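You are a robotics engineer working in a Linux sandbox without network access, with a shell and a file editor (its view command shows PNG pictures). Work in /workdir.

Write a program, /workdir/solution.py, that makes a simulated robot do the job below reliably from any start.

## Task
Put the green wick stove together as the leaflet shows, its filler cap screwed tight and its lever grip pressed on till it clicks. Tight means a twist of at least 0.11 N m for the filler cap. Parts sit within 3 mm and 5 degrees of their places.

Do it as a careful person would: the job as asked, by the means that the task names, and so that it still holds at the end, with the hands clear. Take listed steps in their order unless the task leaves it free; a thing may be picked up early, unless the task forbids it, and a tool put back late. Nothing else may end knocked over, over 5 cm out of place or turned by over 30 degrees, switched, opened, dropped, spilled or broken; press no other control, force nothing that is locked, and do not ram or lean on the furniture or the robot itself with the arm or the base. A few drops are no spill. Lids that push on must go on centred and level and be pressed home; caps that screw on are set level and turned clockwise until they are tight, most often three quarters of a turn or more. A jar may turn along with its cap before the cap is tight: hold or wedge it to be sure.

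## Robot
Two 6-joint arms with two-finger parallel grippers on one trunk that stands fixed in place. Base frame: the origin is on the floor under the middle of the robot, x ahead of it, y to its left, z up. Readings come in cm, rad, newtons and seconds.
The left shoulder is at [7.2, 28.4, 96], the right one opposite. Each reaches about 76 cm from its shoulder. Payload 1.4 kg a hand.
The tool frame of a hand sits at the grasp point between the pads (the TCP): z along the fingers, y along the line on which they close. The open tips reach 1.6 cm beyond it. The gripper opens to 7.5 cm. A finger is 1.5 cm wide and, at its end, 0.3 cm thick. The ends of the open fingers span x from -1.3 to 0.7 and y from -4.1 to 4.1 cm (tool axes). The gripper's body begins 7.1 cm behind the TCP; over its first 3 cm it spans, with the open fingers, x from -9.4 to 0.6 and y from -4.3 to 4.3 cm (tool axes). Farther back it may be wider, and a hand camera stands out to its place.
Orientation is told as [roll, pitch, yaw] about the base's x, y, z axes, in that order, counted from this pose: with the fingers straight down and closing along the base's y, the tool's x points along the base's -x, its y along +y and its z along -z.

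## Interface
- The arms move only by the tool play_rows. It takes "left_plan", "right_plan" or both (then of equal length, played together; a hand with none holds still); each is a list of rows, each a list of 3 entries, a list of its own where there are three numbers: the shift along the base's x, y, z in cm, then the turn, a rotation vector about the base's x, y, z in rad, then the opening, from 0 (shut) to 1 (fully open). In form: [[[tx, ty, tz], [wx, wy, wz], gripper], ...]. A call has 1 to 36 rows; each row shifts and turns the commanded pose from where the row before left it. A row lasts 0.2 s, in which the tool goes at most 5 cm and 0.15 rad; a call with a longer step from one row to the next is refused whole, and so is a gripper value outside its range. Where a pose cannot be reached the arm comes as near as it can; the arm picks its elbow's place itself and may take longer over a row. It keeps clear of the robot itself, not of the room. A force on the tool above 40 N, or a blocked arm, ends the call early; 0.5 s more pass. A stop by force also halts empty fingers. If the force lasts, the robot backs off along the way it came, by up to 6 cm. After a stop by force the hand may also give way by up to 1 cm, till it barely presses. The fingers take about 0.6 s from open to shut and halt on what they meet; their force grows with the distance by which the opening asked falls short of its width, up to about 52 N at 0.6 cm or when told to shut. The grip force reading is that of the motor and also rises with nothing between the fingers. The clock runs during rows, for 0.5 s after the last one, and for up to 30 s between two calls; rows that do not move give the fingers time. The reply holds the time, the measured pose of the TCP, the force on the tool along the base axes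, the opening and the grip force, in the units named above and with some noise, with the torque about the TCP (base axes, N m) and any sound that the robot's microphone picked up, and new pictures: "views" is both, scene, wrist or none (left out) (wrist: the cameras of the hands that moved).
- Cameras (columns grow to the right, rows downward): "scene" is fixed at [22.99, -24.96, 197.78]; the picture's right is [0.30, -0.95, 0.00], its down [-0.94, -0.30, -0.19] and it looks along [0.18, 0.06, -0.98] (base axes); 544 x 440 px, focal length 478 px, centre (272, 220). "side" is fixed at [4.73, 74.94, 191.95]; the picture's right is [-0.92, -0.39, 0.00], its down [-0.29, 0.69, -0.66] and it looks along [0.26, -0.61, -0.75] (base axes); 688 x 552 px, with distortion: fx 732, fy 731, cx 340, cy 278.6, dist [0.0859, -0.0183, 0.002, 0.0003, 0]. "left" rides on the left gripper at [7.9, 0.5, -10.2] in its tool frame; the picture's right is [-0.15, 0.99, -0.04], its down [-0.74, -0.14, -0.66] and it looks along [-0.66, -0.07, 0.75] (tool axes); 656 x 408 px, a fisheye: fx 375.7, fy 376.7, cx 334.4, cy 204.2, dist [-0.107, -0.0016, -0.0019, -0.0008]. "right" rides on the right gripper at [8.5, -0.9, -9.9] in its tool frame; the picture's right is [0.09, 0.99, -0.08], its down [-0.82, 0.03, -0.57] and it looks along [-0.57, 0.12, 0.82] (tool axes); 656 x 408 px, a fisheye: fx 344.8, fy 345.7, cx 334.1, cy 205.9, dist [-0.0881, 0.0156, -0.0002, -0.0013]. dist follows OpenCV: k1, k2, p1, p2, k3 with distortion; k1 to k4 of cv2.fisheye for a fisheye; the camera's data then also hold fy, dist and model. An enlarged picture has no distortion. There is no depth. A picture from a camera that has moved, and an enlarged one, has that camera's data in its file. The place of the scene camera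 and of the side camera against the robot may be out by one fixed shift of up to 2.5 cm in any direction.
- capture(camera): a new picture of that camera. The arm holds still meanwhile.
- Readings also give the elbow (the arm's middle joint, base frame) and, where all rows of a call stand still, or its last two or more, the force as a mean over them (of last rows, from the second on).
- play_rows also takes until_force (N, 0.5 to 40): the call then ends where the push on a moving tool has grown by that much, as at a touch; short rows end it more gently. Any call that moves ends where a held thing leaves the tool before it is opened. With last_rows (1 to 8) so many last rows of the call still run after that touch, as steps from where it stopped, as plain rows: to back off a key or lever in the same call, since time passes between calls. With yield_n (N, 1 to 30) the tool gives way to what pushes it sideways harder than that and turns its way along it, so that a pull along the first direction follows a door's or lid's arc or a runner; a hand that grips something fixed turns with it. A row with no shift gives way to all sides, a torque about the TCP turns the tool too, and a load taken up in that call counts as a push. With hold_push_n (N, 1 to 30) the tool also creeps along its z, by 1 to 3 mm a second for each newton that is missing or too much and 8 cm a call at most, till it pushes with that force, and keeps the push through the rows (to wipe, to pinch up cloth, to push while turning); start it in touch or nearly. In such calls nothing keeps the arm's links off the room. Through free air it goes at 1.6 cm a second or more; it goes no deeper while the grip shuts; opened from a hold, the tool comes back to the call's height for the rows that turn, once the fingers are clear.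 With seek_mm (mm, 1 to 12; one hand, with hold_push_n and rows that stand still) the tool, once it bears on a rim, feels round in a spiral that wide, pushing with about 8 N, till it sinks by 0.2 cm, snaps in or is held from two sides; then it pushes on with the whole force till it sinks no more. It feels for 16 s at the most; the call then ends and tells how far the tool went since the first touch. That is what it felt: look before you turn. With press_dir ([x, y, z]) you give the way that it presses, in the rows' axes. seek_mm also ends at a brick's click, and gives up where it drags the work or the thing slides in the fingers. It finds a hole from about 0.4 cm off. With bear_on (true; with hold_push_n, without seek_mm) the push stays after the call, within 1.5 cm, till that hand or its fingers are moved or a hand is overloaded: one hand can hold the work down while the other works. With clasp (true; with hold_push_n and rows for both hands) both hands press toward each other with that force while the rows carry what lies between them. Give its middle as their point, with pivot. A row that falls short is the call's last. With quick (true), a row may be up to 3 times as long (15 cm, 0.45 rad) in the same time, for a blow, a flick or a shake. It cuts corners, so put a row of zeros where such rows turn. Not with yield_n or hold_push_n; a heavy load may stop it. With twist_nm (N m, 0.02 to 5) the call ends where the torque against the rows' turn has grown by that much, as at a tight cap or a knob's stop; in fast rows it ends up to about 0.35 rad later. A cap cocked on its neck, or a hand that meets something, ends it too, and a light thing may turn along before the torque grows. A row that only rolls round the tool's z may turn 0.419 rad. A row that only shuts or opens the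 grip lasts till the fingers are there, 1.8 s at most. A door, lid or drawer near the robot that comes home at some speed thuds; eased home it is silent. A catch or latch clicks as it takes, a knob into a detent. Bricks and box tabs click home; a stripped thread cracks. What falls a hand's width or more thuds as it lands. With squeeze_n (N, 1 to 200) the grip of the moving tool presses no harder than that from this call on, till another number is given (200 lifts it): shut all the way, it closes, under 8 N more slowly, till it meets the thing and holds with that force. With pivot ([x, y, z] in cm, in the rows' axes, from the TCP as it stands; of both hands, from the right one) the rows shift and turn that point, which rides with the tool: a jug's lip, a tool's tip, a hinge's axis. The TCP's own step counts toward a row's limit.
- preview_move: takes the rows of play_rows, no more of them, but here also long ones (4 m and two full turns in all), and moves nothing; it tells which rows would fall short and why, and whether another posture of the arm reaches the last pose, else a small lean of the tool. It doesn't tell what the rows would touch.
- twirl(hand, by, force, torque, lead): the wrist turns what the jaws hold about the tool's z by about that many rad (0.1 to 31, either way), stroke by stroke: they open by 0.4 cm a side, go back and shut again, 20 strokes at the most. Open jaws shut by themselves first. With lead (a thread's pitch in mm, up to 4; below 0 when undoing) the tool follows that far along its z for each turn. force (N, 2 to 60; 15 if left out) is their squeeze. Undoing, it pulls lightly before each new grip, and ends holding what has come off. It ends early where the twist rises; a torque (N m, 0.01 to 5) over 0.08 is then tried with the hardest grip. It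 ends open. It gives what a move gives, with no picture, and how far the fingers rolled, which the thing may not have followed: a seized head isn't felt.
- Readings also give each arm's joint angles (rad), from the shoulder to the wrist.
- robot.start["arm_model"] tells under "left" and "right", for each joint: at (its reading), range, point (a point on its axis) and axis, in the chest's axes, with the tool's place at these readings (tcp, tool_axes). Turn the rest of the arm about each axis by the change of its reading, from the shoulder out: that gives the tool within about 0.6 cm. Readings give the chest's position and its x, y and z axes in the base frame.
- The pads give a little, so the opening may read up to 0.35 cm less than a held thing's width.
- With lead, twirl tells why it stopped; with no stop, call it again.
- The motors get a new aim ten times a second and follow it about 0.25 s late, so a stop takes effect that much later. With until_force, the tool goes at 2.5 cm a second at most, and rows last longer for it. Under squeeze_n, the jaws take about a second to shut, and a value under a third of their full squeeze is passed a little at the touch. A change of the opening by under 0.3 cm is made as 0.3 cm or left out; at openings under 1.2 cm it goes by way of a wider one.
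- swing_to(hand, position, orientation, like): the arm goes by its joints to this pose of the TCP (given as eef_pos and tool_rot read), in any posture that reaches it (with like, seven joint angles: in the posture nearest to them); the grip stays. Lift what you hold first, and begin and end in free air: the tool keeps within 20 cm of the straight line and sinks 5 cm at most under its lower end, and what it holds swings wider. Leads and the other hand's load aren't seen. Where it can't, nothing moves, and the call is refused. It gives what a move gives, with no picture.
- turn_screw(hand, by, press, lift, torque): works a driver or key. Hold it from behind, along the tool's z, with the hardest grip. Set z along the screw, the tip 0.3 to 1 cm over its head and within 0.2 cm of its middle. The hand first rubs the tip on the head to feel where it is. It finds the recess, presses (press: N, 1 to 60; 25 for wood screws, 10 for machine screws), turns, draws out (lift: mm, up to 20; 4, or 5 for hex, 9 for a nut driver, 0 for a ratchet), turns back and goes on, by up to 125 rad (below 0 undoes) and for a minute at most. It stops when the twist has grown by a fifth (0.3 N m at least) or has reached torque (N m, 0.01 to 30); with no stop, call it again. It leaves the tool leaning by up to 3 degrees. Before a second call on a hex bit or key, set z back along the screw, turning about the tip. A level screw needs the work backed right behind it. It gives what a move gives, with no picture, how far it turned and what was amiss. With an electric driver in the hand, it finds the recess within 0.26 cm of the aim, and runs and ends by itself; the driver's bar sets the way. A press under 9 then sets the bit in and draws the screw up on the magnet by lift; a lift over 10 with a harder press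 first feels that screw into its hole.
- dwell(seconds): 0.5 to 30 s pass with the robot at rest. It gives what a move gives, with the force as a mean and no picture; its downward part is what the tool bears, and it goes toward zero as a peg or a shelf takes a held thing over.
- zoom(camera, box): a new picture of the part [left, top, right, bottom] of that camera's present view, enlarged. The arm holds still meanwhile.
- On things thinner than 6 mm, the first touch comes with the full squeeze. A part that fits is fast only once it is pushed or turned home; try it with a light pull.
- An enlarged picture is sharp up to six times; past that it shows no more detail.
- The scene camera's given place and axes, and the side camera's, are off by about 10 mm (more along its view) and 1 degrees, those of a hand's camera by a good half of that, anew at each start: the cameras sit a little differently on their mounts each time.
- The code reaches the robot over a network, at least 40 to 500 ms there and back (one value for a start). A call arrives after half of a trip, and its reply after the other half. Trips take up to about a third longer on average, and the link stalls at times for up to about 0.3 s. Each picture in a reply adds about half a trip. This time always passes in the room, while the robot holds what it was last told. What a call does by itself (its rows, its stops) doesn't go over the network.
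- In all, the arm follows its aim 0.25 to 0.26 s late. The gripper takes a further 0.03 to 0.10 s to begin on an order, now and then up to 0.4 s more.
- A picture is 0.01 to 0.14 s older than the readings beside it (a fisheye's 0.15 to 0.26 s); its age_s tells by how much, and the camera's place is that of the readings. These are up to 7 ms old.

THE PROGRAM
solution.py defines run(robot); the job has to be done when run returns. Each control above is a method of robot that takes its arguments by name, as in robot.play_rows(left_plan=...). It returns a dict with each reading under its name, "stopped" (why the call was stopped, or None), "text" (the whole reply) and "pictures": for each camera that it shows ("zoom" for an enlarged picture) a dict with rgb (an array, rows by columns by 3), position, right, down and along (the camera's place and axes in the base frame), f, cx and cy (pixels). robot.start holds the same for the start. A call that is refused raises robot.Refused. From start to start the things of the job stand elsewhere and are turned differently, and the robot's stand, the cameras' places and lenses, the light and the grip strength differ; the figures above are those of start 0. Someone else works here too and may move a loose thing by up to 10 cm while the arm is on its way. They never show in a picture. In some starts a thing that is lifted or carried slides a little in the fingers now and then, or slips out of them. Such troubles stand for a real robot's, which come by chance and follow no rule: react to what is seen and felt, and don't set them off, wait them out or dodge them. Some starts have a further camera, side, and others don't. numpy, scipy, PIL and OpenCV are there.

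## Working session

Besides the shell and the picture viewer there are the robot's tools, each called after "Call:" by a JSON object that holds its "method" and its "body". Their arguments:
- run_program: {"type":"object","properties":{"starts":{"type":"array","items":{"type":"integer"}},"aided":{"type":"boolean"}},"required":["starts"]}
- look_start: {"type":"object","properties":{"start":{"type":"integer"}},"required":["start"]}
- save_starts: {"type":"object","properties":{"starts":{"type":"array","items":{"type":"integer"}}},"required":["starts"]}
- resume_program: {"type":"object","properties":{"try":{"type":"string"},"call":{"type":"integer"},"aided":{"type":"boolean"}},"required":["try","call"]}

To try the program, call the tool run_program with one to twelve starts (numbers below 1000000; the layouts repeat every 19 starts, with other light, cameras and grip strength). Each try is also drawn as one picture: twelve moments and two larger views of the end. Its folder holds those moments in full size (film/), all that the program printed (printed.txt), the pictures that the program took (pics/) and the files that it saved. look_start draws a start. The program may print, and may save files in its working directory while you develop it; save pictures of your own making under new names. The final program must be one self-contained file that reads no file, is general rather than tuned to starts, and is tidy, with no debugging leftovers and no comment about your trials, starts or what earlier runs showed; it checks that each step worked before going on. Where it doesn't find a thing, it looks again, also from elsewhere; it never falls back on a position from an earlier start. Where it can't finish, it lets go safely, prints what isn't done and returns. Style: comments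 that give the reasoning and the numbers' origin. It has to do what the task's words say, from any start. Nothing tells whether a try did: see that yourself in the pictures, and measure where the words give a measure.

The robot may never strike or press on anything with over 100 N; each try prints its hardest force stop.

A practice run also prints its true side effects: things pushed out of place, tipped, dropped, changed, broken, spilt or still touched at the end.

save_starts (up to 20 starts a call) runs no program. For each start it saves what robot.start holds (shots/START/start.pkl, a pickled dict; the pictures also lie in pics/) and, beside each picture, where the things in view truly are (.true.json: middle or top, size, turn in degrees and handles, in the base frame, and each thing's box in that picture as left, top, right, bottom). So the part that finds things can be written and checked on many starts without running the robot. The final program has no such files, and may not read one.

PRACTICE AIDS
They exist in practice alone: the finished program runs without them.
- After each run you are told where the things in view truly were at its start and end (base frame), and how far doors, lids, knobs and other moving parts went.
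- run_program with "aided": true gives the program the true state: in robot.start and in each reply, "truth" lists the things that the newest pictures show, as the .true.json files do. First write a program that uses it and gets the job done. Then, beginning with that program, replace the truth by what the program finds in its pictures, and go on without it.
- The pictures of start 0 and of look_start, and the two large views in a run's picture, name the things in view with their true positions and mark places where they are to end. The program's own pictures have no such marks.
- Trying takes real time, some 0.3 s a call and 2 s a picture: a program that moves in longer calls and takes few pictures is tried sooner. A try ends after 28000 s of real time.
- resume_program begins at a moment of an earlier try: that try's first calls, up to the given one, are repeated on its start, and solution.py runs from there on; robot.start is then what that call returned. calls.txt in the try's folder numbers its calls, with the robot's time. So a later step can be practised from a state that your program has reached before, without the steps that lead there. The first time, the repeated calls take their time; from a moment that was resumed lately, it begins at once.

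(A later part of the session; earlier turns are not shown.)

```bash
cd /workdir; grep -vE " see|CHECKPOINT" runs/035_start85/log.txt | sed 's/  */ /g' | cut -c1-170 | head -90
```

```text
12 settle right 0.165 calls 2 F [-1.1 -1.6 -1.2] strain [-0.11 -0.18 0.09]
14 settle right 0.043 calls 1 F [-1. 0.2 0.5] strain [-0.08 -0.04 -0.19]
33 ===== shield right q 0.07 pinch 0 tilt 68 [ 71.18 -27.67 73.5 ] [ 74.32 -12.34 73.5 ] stop cpu 16
41 VOTE shield True [-0.06 0.06 -0.03] [-0.01 -0.01 -1.71] [0.91, 0.82, 0.8, 0.87]
43 settle right 0.111 calls 2 F [ 5.2 -1. -1.4] strain [-0.16 0.04 0.01]
49 TROUBLE something is in the right hand's way @ carry2:77 carry:24 pick:144 reach:35 settle2:49 settle:182 gaps [7.51, 1.29]
56 ===== shield right q 0.08 pinch 0 tilt 68 [ 71.11 -27.62 73.48] [ 74.26 -12.33 73.48] stop cpu 29
65 VOTE shield True [-0.01 -0.1 -0. ] [ 0.02 0.01 -0.38] [0.81, 0.9, 0.83, 0.9]
67 settle right 0.109 calls 2 F [ 0.4 -1.4 -0.8] strain [-0.25 0.03 -0.18]
72 settle right 0.108 calls 4 F [ 0.5 -0.5 1.7] strain [-1. -0.2 -1.79]
73 hold shield 0.44
80 VOTE shield True [ 0.08 -0.6 -0.63] [0.97 0.08 1.22] [0.58, 0.87, 0.81, 0.89]
80 check 0.58 h 3.44 gap 0.44
81 settle right 0.168 calls 1 F [ 0. -0.6 -1.1] strain [ 0.05 -0.06 -0.06]
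85 VOTE shield True [-0.03 -0.02 -0.05] [-0.1 -0.04 -1.3 ] [0.53, 0.86, 0.85, 0.87]
85 check 0.03 h 1.34 gap 0.44
92 settle right 0.030 calls 7 F [ 0. -0.3 -0.7] strain [ 0.14 -0.16 0.95]
94 sink True h 0.49 [-7.8 -1.3 0.2]
96 settle right 0.108 calls 1 F [ 0.7 0. -1.8] strain [-0.05 -0.18 0.14]
97 settle right 0.106 calls 0 F [-2. 0.2 -1.1] strain [ 0.06 -0.07 0.09]
98 settle right 0.186 calls 0 F [ 1.2 0.3 -2.7] strain [-0.06 0.04 0.07]
99 settle right 0.161 calls 0 F [ 1.7 -0.3 -1.8] strain [-0.15 -0.11 -0.02]
101 settle right 0.072 calls 1 F [-3. 0.4 -1.2] strain [-0.32 -0.03 -1.02]
103 settle right 0.053 calls 1 F [ 1. -0.3 -1.8] strain [-0.3 -0.09 -0.23]
105 settle right 0.152 calls 1 F [ 1.5 -0.2 -1.9] strain [-0.2 0.02 -0.25]
107 settle right 0.162 calls 1 F [-1.9 0.8 -0.6] strain [-0.52 0.06 -1.05]
111 settle right 0.144 calls 1 F [ 4.5 1.6 -2.9] strain [-0.52 -0.25 -0.35]
113 ===== shield right q 0.82 pinch 2 tilt -135 [ 65.59 -33.17 76.51] [ 78.5 -33. 73.47] stop cpu 38
118 VOTE shield True [ 0.27 0.38 -0.48] [-0.53 0.28 -0.1 ] [0.22, 0.75, 0.87, 0.88]
118 check 0.58 h 3.39 gap 0.44
119 settle right 0.170 calls 1 F [ 0. 0. -0.9] strain [ 0.06 0.09 -0.11]
123 VOTE shield True [-0.12 0.13 0.2 ] [0.01 0.18 2.91] [0.25, 0.65, 0.87, 0.89]
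123 check 0.25 h 1.55 gap 0.44
127 settle right 0.054 calls 4 F [-1.5 0. -1.4] strain [0.16 0.15 0.19]
129 sink True h 0.04 [-7.4 0.9 0.6]
132 settle right 0.136 calls 3 F [ 0.8 0. -0.1] strain [-0.21 0.14 0.01]
136 VOTE shield True [0.03 0.06 0.01] [ 0.09 -0.18 -0.21] [0.37, 0.7, 0.83, 0.9]
136 check 0.02 h 0.05 gap 0.44
142 VOTE shield True [-0. 0. -0.] [0.08 0.02 0.01] [0.17, 0.73, 0.82, 0.87]
155 SPOT scene grip 0.93 [ 70.5 -16.88 74.26] up 0.1
161 VOTE grip True [-0.04 0.01 0.1 ] [ 1.01 1.34 -0.22] [0.8, 0.6, 0.89, 0.93]
161 EXAMINE grip True [ 70.5 -16.88 74.26]
161 ===== wide sleeve right q 0.11 pinch 0 tilt 52 [ 45.11 -32.61 73.52] [ 70.39 -19.58 73.52] stop cpu 64
170 VOTE wide sleeve True [-1.38 1.03 -0.07] [-0.01 0.02 0.07] [0.81, 0.77, 1.0, 0.19]
175 VOTE wide sleeve True [ 0.01 -0.01 -0.03] [-0.01 -0. -0.99] [0.89, 0.78, 1.0, 0.26]
175 TROUBLE the wide sleeve has moved @ carry2:77 carry:24 pick:139 gaps [7.51, 1.33]
182 ===== wide sleeve right q 0.10 pinch 0 tilt 60 [ 43.74 -31.59 73.43] [ 71.52 -19.88 73.44] stop cpu 76
191 VOTE spreader True [ 0. 0. -0.03] [0.01 0.01 6.72] [0.81, 0.88, 0.01, 1.0]
196 VOTE wide sleeve True [-0. -0.05 -0.04] [ 0.02 0.04 -0.61] [0.67, 0.74, 0.9, 0.95]
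197 settle right 0.160 calls 1 F [ 0.6 -0.4 1.2] strain [-0.14 0.09 -0.07]
200 settle right 0.098 calls 2 F [-0.5 0.6 0.9] strain [-0.42 -0.04 -0.56]
201 hold wide sleeve 0.52
208 VOTE wide sleeve True [-0.5 -0.22 -0.1 ] [ 0.65 -1.53 3.85] [0.62, 0.6, 0.85, 0.92]
208 check 0.76 h 3.03 gap 0.52
209 settle right 0.128 calls 1 F [-6.8 -1.1 1.1] strain [-0.03 -0.11 -0.09]
213 VOTE wide sleeve True [0.17 0. 0.03] [0.12 0.1 0.1 ] [0.48, 0.62, 0.85, 0.87]
213 check 0.16 h 1.34 gap 0.52
217 settle right 0.059 calls 4 F [-1.4 -0.3 -1.2] strain [ 0.08 -0.18 0.42]
220 sink True h 0.43 [ 3.7 1.3 -1.4]
222 settle right 0.174 calls 1 F [ 2.2 0. -1.5] strain [-0.34 -0.1 -0.03]
224 settle right 0.048 calls 1 F [ 0.1 1.1 -1.8] strain [-0.11 -0.16 0.31]
225 settle right 0.039 calls 0 F [ 1.2 0.3 -1.4] strain [-0.15 -0.14 0.27]
226 settle right 0.060 calls 0 F [ 1.2 0.2 -1. ] strain [-0.13 -0.08 0.18]
227 ===== wide sleeve right q 0.86 pinch 2 tilt -135 [ 62.78 -24.91 76.28] [ 44. -33. 73.42] stop cpu 86
233 VOTE wide sleeve True [-0.16 0.1 0.12] [ 0.38 -1.14 1.29] [0.78, 0.75, 0.81, 0.99]
233 check 0.29 h 3.29 gap 0.48
235 settle right 0.115 calls 2 F [-1.3 0. 0. ] strain [ 0.05 0.02 -0.23]
239 check 0.03 h 1.39 gap 0.48
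243 settle right 0.050 calls 4 F [ 0.9 0.2 -1.4] strain [-0.24 0.06 -0.16]
245 sink True h 0.11 [-0.3 0. -0.9]
247 settle right 0.070 calls 2 F [-0.4 0.6 -0.3] strain [ 0.04 -0.03 -0.24]
251 check 0.04 h 0.17 gap 0.48
257 VOTE wide sleeve True [ 0.07 0.01 -0.04] [0.09 0.05 0.05] [0.78, 0.82, 0.83, 0.94]
271 SPOT scene grip 0.84 [ 64.27 -21.67 74.14] up 0.1
277 VOTE grip True [-0.01 -0.01 0.01] [ 0.02 0.01 -0.3 ] [0.95, 0.92, 0.94, 0.85]
277 EXAMINE grip True [ 64.27 -21.67 74.14]
277 ===== grip right q 0.28 pinch 1 tilt -135 [ 64.26 -21.68 74.15] [41.65 1.12 74.14] stop cpu 99
286 VOTE ring True [-0.01 0.01 0.01] [ 0.01 -0. -0.1 ] [0.71, 0.81, 0.42, 0.93]
292 settle right 0.092 calls 1 F [-0.7 0.3 0.7] strain [0.08 0.07 0. ]
298 settle right 0.184 calls 5 F [-3.7 -0.9 4.5] strain [-0.32 -0.25 -1.21]
299 hold grip 2.52
306 check 0.20 h 3.87 gap 2.52
308 settle right 0.152 calls 2 F [-0.7 -0.7 0.5] strain [ 0.11 -0.02 0.05]
312 check 0.04 h 1.35 gap 2.52
313 settle right 0.037 calls 1 F [0.3 0. 0.5] strain [ 0.12 -0.04 0.03]
315 sink True h -0.03 [2.8 2.4 2.7]
316 settle right 0.041 calls 1 F [ 2.2 2.4 -1.7] strain [-0.03 0.03 0.07]
320 check 0.04 h 0.05 gap 2.52
327 ===== grip left q 0.81 pinch 0 tilt 60 [41.58 1.09 74.22] [57.73 4.11 79.89] SEAT cpu 104
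338 settle left 0.114 calls 1 F [ 0.6 -0.6 -0.3] strain [-0.05 0.03 0.03]
```

View /workdir/runs/035_start85/film.png

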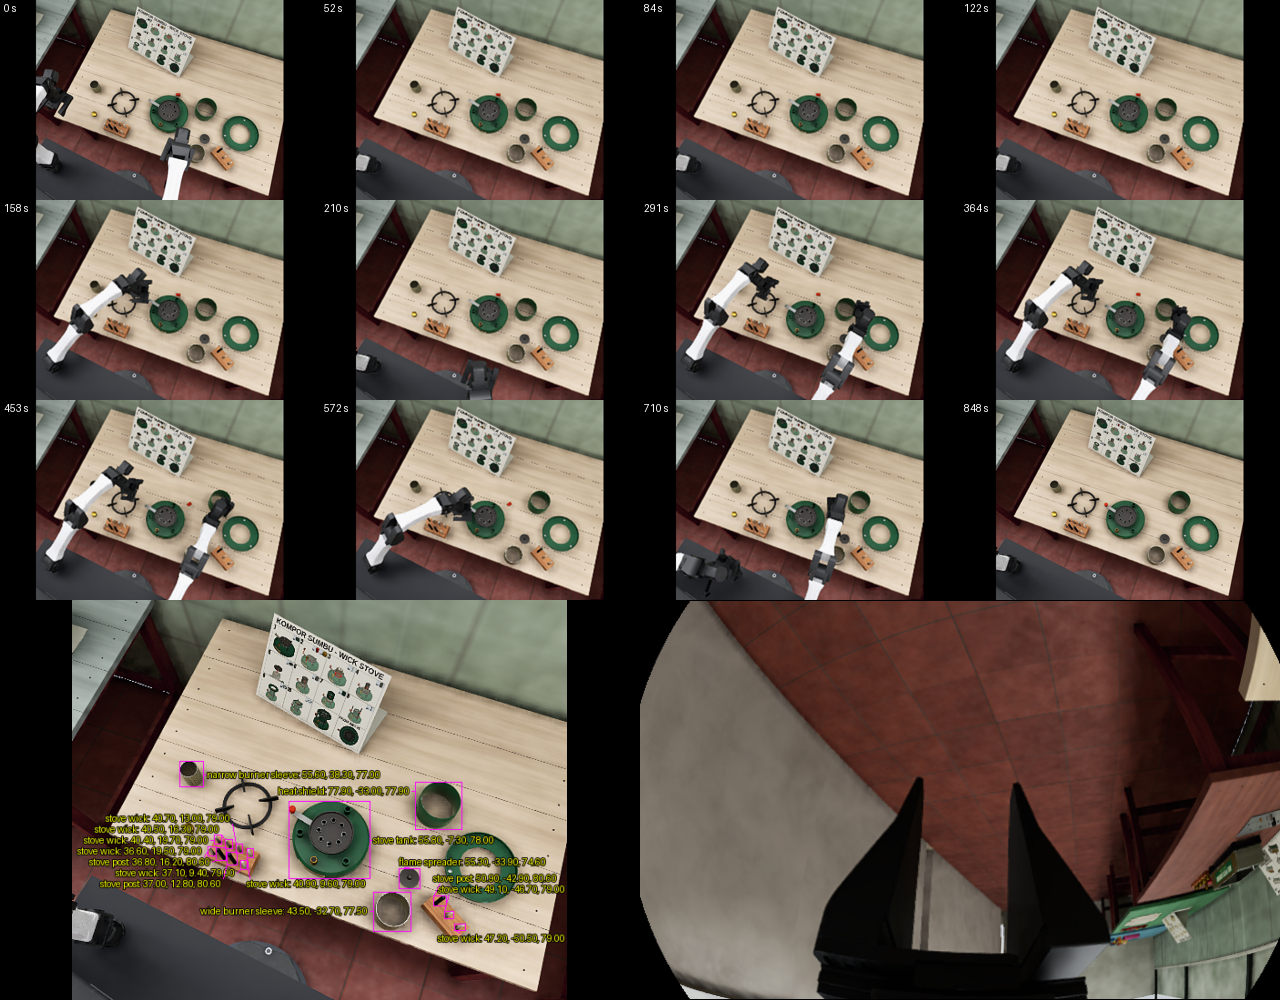

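```bash
cd /workdir; cat src/HEAD.txt tools/build.py src/a_geom.py src/j_route.py src/i_hunt.py
```

```text
"""Puts the wick stove together.

Every part has a measured shape, whose edges are fitted to enlarged pictures. One Kalman filter
takes in all fits and so knows the parts' poses as well as the errors of the cameras and arms.
For each step a grasp is chosen that serves both where the part is and where it belongs, if need
be by way of a stop on the table. One arm carries, the other watches from the side, and the part
is looked at before it is taken, before it goes in, before it is let go and after.
"""
"""Concatenate src/*.py into one file."""
import glob,re,sys
head=open('/workdir/src/HEAD.txt').read()
parts=[re.sub(r'^from [a-z]_\w+ import \*\n+','',open(f).read()).strip('\n') for f in sorted(glob.glob('/workdir/src/[a-z]_*.py'))]
out=sys.argv[1] if len(sys.argv)>1 else '/workdir/solution.py'
open(out,'w').write(head+'\n\n\n'.join(parts)+'\n')
import contextlib
import functools
import itertools

import cv2
import numpy as np
from scipy.sparse.csgraph import dijkstra
from scipy.spatial import ConvexHull
from scipy.spatial.distance import cdist
from scipy.spatial.transform import Rotation

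# ---------------------------------------------------------------------------
# Poses: 4 x 4 matrices, lengths in cm
# ---------------------------------------------------------------------------

UP = np.array([0.0, 0.0, 1.0])
DEG = np.pi / 180


def unit(v):
    v = np.asarray(v, float)
    return v / (np.linalg.norm(v, axis=-1, keepdims=True) + 1e-12)


def norm(v):
    return np.linalg.norm(v, axis=-1)


def wrap(angle, period=2 * np.pi):
    return (angle + period / 2) % period - period / 2


def rot(vector):
    return Rotation.from_rotvec(vector).as_matrix()


def rotvec(matrix):
    return Rotation.from_matrix(matrix[..., :3, :3]).as_rotvec()


def pose(place=(0, 0, 0), axes=np.eye(3)):
    place, axes = np.asarray(place, float), np.asarray(axes, float)
    T = np.zeros(np.broadcast_shapes(place.shape[:-1], axes.shape[:-2]) + (4, 4))
    T[..., :3, :3], T[..., :3, 3], T[..., 3, 3] = axes, place, 1
    return T


def upright(place, yaw=0.0):
    return pose(place, about(2, yaw))


def yaw_of(T):
    return np.arctan2(T[1, 0] - T[0, 1], T[0, 0] + T[1, 1])


def inv(T):
    back = np.swapaxes(T[..., :3, :3], -1, -2)
    return pose(-(back @ T[..., :3, 3:])[..., 0], back)


def apply(T, points):
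    points = np.asarray(points, float)
    shift = T[..., :3, 3] if points.ndim == 1 else T[..., None, :3, 3]
    return points @ np.swapaxes(T[..., :3, :3], -1, -2) + shift


def shifted(T, by):
    return pose(T[..., :3, 3] + by, T[..., :3, :3])


def nudge(T, step):
    """T shifted by step[:3] and turned about its own origin by step[3:] (outer axes)."""
    return pose(T[..., :3, 3] + step[..., :3], rot(step[..., 3:]) @ T[..., :3, :3])


def between(A, B):
    """The step that nudges A onto B."""
    turn = B[..., :3, :3] @ np.swapaxes(A[..., :3, :3], -1, -2)
    return np.concatenate([B[..., :3, 3] - A[..., :3, 3], rotvec(turn)], -1)


def swing(a, b):
    """The shortest rotation that takes direction a to direction b."""
    a, b = unit(a), unit(b)
    axis = np.cross(a, b)
    return rot(unit(axis) * np.arctan2(norm(axis), a @ b))


def polar(radius, angle, z=0.0):
    return np.stack(np.broadcast_arrays(radius * np.cos(angle), radius * np.sin(angle), z), -1)


def circle(radius, count, z=0.0, first=0.0):
    return polar(radius, first + np.arange(count) * 2 * np.pi / count, z)


def bearing(vector):
    return np.arctan2(vector[..., 1], vector[..., 0])


def about(axis, angle):
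    """Rotation matrices about one of the coordinate axes (0, 1, 2)."""
    i, j = (axis + 1) % 3, (axis + 2) % 3
    R = np.zeros(np.shape(angle) + (3, 3))
    R[..., axis, axis] = 1
    R[..., i, i] = R[..., j, j] = np.cos(angle)
    R[..., j, i], R[..., i, j] = np.sin(angle), -np.sin(angle)
    return R
from i_hunt import *

# ---------------------------------------------------------------------------
# Moving an arm through free air
# ---------------------------------------------------------------------------

LEEWAY = 0.08  # rad kept from joint limits: the command lies up to that far from the reading
BERTH = 2.5  # cm kept from all things on the way, about thrice the arm's lag across its path
SHYNESS = 3.6  # cm between the arms at which the robot, going by its readings, may halt them


def load_balls(arm):
    """The hand and what it holds."""
    balls = hand_balls(round(arm.gap, 1))
    if arm.held:
        skin = apply(inv(arm.T), arm.held.at(arm.held.shape.skin(2.0)))
        balls = np.r_[balls, np.insert(skin, 3, 0.0, 1)]
    return balls


def obstacles(world, arm):
    """All things, the other arm, and a wide berth round where a missing thing was last."""
    other = world.other(arm)
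    astray = [Balls(np.array([[*part.middle[:2], world.level]]), np.array([part.radius + 6]))
              for part in world.missing if part.known]
    centres, radii = other.balls(other.q, hand_balls(round(other.gap, 1)))
    return [*world.things(arm.held), *astray, Balls(centres, radii + SHYNESS)]


def rooms(world, arm, q, enough, things, balls):
    """The free space of the arm at readings q: to the table, to itself and to each thing."""
    centres, radii = arm.balls(q, balls)
    return np.stack([np.minimum(np.min(centres[..., 2] - radii, -1) - world.level, enough),
                     clearance([arm.shoulder], centres[..., -len(balls):, :], balls[:, 3], enough),
                     *(clearance([thing], centres, radii, enough) for thing in things)], -1)


def room(world, arm, q, enough, things=None):
    return rooms(world, arm, q, enough, things or obstacles(world, arm), load_balls(arm)).min(-1)


def route(world, arm, goal, berth):
    """Readings to go through: the shortest way along a random road map, checked lazily."""
    things, balls, random = obstacles(world, arm), load_balls(arm), world.random
    ends = np.array([arm.q, goal])
    tight = rooms(world, arm, ends, berth, things, balls)

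    def roomy(q):
        """Near the ends, and straight above them, the way may pass a thing as closely as they."""
        tips = (apply(arm.as_read(angles), (0, 0, 4)) * [1, 1, 0.15] for angles in (q, ends))
        need = np.min(tight - 0.25 + 0.12 * cdist(*tips)[..., None], 1)
        return np.all(rooms(world, arm, q, berth, things, balls) >= np.minimum(need, berth), 1)

    along = np.clip(random.uniform(-0.3, 1.3, (300, 1)), 0, 1)
    aside = random.normal([0, 0, 7, 0, 0, 0], [7, 7, 6, 0.1, 0.1, 0.25], (300, 6))
    tools = nudge(arm.as_read(arm.q + along * (goal - arm.q)),
                  aside * random.uniform(0.2, 1.8, (300, 1)))
    above = shifted(arm.as_read(ends)[:, None], np.arange(3, 28, 3)[:, None] * UP)
    nodes = arm.linkage.inverse(inv(arm.linkage.foot) @ np.r_[above.reshape(-1, 4, 4), tools])
    nodes = np.clip(nodes, *(arm.linkage.limits + [1.5 * LEEWAY, -1.5 * LEEWAY]).T)
    nodes = np.r_[ends, nodes[roomy(nodes)]]
    marks = apply(arm.as_read(nodes), [(0, 0, 4), (10, 0, -12), (-9, 0, -8)]).reshape(-1, 9)
    lengths = cdist(marks, marks) / np.sqrt(3) + 2  # each corner costs 2 cm

    @functools.lru_cache(None)
    def clear(a, b):
        way = np.linspace(nodes[a], nodes[b], int(lengths[a, b] / 0.7) + 3)
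        return roomy(way[3::6]).all() and roomy(way).all()

    for _ in range(900):
        before = dijkstra(lengths, indices=1, return_predecessors=True)[1]
        if before[0] < 0:
            break
        way = [0]
        while way[-1] != 1:
            way.append(before[way[-1]])
        blocked = next((leg for leg in zip(way, way[1:]) if not clear(*leg)), None)
        if blocked is None:
            return nodes[way[1:]]
        lengths[blocked] = lengths[blocked[::-1]] = np.inf
        lengths[list(blocked)] += 1  # where one way is blocked, the next ones tend to be
    if berth > 1.5:
        return route(world, arm, goal, berth / 2)
    raise Trouble(f"the {arm.side} arm has no free way")


def travel(world, arm, T, berth=BERTH):
    arm.follow(route(world, arm, arm.joints(T), berth), 3.0 if arm.held else 4.0)
    arm.droop = arm.lead


def tour(world, arm, poses, berth):
    """Halt at each of these poses, but for those that the arm doesn't get to."""
    for T in poses:
        with contextlib.suppress(Trouble):
            travel(world, arm, T, berth)
            yield T


def back_off(world, arm):
    """Straight up, until the hand and what it holds are clear of everything."""
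    poses = shifted(arm.T, np.arange(14)[:, None] * UP)
    poses = poses[np.minimum.accumulate(arm.leeway(poses)) >= min(arm.leeway(arm.T), 0.02) - 0.01]
    arm.slide(poses[room(world, arm, arm.joints(poses), 1.5).argmax()])


def aimed(arm, place, target):
    """Tool poses at these places whose camera looks at the target, between the fingers."""
    mount, yaw, tilt = arm.camera.local, bearing(target - place), 0.0
    for _ in range(6):
        camera = pose(place, hand_axes(yaw, tilt + 0 * yaw)) @ mount
        tilt = tilt + 1.2 * (np.arcsin(unit(target - camera[..., :3, 3])[..., 2])
                             - np.arcsin(camera[..., 2, 2]))
    return pose(place, hand_axes(yaw, tilt))


def park(world, arm):
    """Out to the side and a little back, where the arm hides nothing of the table."""
    angle = arm.outward * 1.85
    T = arm.linkage.foot @ pose(polar(26, angle, 7), hand_axes(angle, 0.35))
    if norm(between(arm.T, T)[:3]) > 5:
        next(tour(world, arm, [T] * 3, BERTH), None)


def viewpoints(world, arm, target, berth, things=None):
    """Tool poses that have the target well in view, with the free space round each."""
    random, foot, count = world.random, arm.linkage.foot[:3, 3], 2500
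    places = foot * [1, 1, 0] + polar(random.uniform(18, 58, count),
                                      bearing(target - foot) + random.uniform(-1.2, 1.2, count),
                                      world.level + random.uniform(15, 36, count))
    poses = nudge(aimed(arm, places, target), random.normal(0, [0, 0, 0, 0.2, 0.2, 0.35], (count, 6)))
    poses = np.r_[[arm.T], poses[places[:, 0] > 10]]  # what is behind the robot isn't known
    x, y, z = apply(inv(poses @ arm.camera.local), target).T
    poses = poses[(np.abs(x) < 0.6 * z) & (np.abs(y / z + 0.15) < 0.25) & (z > 24)]
    poses = poses[arm.leeway(poses) > 0.15][:400]
    free = room(world, arm, arm.joints(poses), berth + 3, things)
    return poses[free > berth], free[free > berth]


def varied(arm, poses, count):
    """So many of the poses, as different from each other as can be, from the outside in."""
    q, chosen = arm.joints(poses) * [2, 2, 1, 1, 1, 0.7], []
    for _ in range(min(count, len(poses))):
        chosen.append(cdist(q, np.r_[[q.mean(0)], q[chosen]]).min(1).argmax())
    return poses[sorted(chosen, key=lambda index: -arm.outward * q[index, 0])]


def watch(world, arm, target, busy, load=(0, 0, 0, 0)):
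    """Keep out of the way of the other arm, which is to take a load (a ball on its tool) through
    the poses `busy`. Have the camera on the target from its side, as its own sees no depth."""
    worker = world.other(arm)
    stops = worker.joints(np.array(busy))
    way = np.concatenate([np.linspace(a, b, 5) for a, b in zip(stops, np.roll(stops, 1, 0))])
    centres, radii = worker.balls(way, np.array([(0, 0, -9, 10.0), (0, 0, 1, 5.0), load]))
    swept = Balls(centres.reshape(-1, 3), np.tile(radii + SHYNESS, len(way)))
    things = obstacles(world, arm) + [swept]
    poses, free = viewpoints(world, arm, target, 3.5, things)
    if not len(poses):
        return park(world, arm)
    rays = (poses @ arm.camera.local)[:, :3, 3] - target
    hand = Thing("hand", hand_shape(2.0), busy[-1])
    in_sight = cast(world.things(worker.held) + [hand], target, rays)[0] > 1
    merit = (in_sight + np.minimum(np.abs(unit(rays) @ busy[-1][:3, 1]), 0.7) + 0.05 * free
             - 0.004 * norm(rays) + 0.2 * (norm(between(arm.T, poses)) < 1e-6))
    if norm(between(arm.T, poses[merit.argmax()])) > 1e-6:
        travel(world, arm, poses[merit.argmax()])
from h_world import *

# ---------------------------------------------------------------------------
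# Finding things whose place isn't known
# ---------------------------------------------------------------------------

WORK_AREA = np.array([(14.0, -84.0), (80.0, 78.0)])  # what the two arms can reach of a table
VIVID = {"cap": BRASS, "grip": RED}
ON_TABLE = spread([0.7, 0.7, 0.01], [0.001, 0.001, 0.1])


def lying(name):
    """The pose of a round part on its side, over the point that it lies on."""
    shape = SHAPES[name]
    taper = 7 * DEG if name == "grip" else 0
    T = pose(axes=about(1, np.pi / 2 - taper)) @ pose(-shape.middle)
    return shifted(T, -UP * apply(T, shape.extent)[:, 2].min())


def headings(name, rest):
    """Yaws so close together that no edge moves by more than 1.2 cm from one to the next."""
    standing = abs(rest[2, 2]) > 0.9
    if standing and name not in SYMMETRY:
        return [0.0]
    if name == "leaflet":  # it faces its reader
        return np.arange(-0.35, 0.36, 0.05)
    period = 2 * np.pi / (SYMMETRY[name] if standing else 1 if name in ("grip", "cap") else 2)
    count = int(period * max(SHAPES[name].radius, 2.5) / 1.2) + 1
    return np.arange(count) * period / count


def rests(name):
    """The ways in which a part may rest on the table, the usual one first."""
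    ways = [np.eye(4)] * (name not in RODS) + [lying(name)] * (name in ROLLERS)
    return ways[::-1] if name == "grip" else ways


def guises(part, riders):
    """The shapes to look for: the part with what stands on it. A rack whose rods aren't known yet
    has mostly wicks or mostly posts; the tint of the wicks here lets a few posts pass."""
    loads = [[dict(body, at=apply(rider.frame.local, [*body["at"], 0])[:2] / part.scale,
                   profile=body["profile"] + [0, rider.frame.local[2, 3] / part.scale])
              for rider in riders for body in rider.shape.bodies[:1]]]
    if part.name in RACK_HOLES and not part.known:
        loads = [[lathe([(r, 4.5), (r, top), (0, top)], tint, at, blind=(0,))
                  for at in RACK_HOLES[part.name]]
                 for r, top, tint in ((0.48, 11.5, 1.18 * np.array(OAK)), (0.59, 15.0, BLACK))]
    return [Shape(*part.shape.bodies, *load) for load in loads]


def lattice(low, high, gap):
    return np.stack(np.meshgrid(*map(np.arange, low, high, [gap, gap])), -1).reshape(-1, 2)


def around(place, reach):
    return place[:2] + np.array([[-reach], [reach]])


def hue(tones):
    return tones - np.mean(tones, -1, keepdims=True)


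class Hunt:
    """The search of one view for a part that rests on the table somewhere in an area."""

    def __init__(self, world, view, part, area):
        self.world, self.view, self.part, self.area = world, view, part, area
        view.T, self.others = world.cameras[view.name].T, world.scenery(part)
        places = self.open_places(area, 3.0, 0.0)
        self.wood = np.median(self.tones(places), 0) if len(places) else tone(WOOD)

    def tones(self, places):
        return tone(self.view.colours(self.view.project(places)[None], 1.4)[0])

    def vivid(self, tones):
        """Which tones have more of the part's own strong colour than shading could give wood."""
        own = hue(tone(VIVID[self.part.name]) - tone(WOOD))
        return hue(tones - self.wood) @ own > 0.35 * own @ own

    def open_places(self, area, gap, height):
        """Places so high over the table that are in the picture and not behind a known thing."""
        places = np.insert(lattice(*area, gap), 2, self.world.level + height, 1)
        places, eye = places[self.view.inside(self.view.project(places))], self.view.T[:3, 3]
        return places[cast(self.others, eye, places - eye)[0] > 1]

    def candidates(self, part, rest, yaws, area, keep):
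        """The poses whose edges suit the picture best; `rest` is how the part lies."""
        view, found = self.view, []
        tiles = np.ceil((area[1] - area[0]) / 24).astype(int)
        size = (area[1] - area[0]) / tiles
        middle = part.placed(rest).middle
        for tile in np.ndindex(*tiles):
            places = self.open_places(area[0] + size * (np.array(tile) + [[0], [1]]), 0.55, middle[2])
            if part.name in VIVID and len(places):
                places = places[self.vivid(self.tones(places))]
            for yaw in yaws if len(places) else ():
                T = upright(places.mean(0) - UP * middle[2], yaw) @ pose(-middle * [1, 1, 0]) @ rest
                outline = Outline(view, part.placed(T), [], 0.35 * view.detail(T[:3, 3]), most=100)
                if len(outline) < 12:
                    continue
                poses = shifted(T, places - places.mean(0))
                poses = poses[np.argsort(-outline.scores(poses, 17))[:200]]
                scores = outline.scores(poses, 100)
                for _ in range(3):
                    best = poses[scores.argmax()]
                    found.append((scores.max(), best))
                    scores = scores * (norm(poses[:, :3, 3] - best[:3, 3]) > 1.5)
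        chosen = []
        for _, T in sorted(found, key=lambda item: -item[0]):
            rivals = sum(norm(T[:3, 3] - other[:3, 3]) < 2.5 for other in chosen)
            if len(chosen) < keep and rivals < min(len(yaws), 4):
                chosen.append(T)
        return chosen

    def merit(self, fit):
        """How sure a find is: the support of its edges, less what speaks against it."""
        view, thing = self.view, fit.thing
        corners, border = view.project(thing.at(thing.shape.extent)), 2 * view.detail(thing.middle)
        low, high = corners.min(0) - border, corners.max(0) + border
        pixels = lattice(low, high, np.max(high - low) / 50)
        pixels = pixels[view.inside(pixels)]
        (depth, tint), (behind, _) = (cast(things, view.T[:3, 3], view.rays(pixels))
                                      for things in ([thing], self.others))
        own, bare = depth < behind, np.isinf(np.minimum(depth, behind))
        if own.sum() < 5 or bare.sum() < 5:
            return 0.0
        tones = tone(view.colours(pixels[None], 1.0)[0])
        ground = np.percentile(tones[bare], 65, 0)
        expected = np.median(tone(tint[own]), 0) - tone(WOOD)
        off = np.median(tones[own], 0) - ground - expected
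        # The allowances are twice the scatter of true finds; strong colours scatter more.
        against = [norm(hue(off)) - 0.15 - 0.5 * norm(hue(expected)),
                   (abs(off.mean()) - 0.4 - 0.3 * abs(expected.mean())) / 2,
                   norm(hue(ground - self.wood)) - 0.1, np.mean(self.wood - ground) - 0.4,
                   0.45 - fit.outline.share,
                   0.2 * (clearance(self.others, thing.at(thing.shape.skin(1.0)), 0.0, 1) < 0.1)]
        if thing.name in VIVID:  # its colour has to end at its edges
            against.append(3 * np.mean(self.vivid(tones[bare])) - 0.15)
        return fit.support - np.sum(np.maximum(against, 0))

    def finds(self, rests, within=None):
        """Merits and poses, the best first."""
        world, part, finds = self.world, self.part, [(0.0, self.part.T)]
        for rest in (pose(T[:3, 3] * part.scale, T[:3, :3]) for T in rests):
            areas, yaws = [self.area if within is None else within], headings(part.name, rest)
            if part.name == "tank":  # nearly round: first its place, then its turn
                drum = Thing("drum", Shape(*part.shape.bodies[:2]), rest, part.scale)
                areas = [around(T[:3, 3], 3) for T in self.candidates(drum, rest, [0], *areas, 4)]
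            for T in (T for area in areas for T in self.candidates(part, rest, yaws, area, 12)):
                part.frame.put(world.table, T, ON_TABLE)
                fit = world.match(self.view, part, NO_SLACK)
                if fit and fit.count:
                    finds.append((self.merit(fit), nudge(T, fit.step[:6] * [1, 1, 0, 0, 0, 1])))
        return sorted(finds, key=lambda find: -find[0])
```

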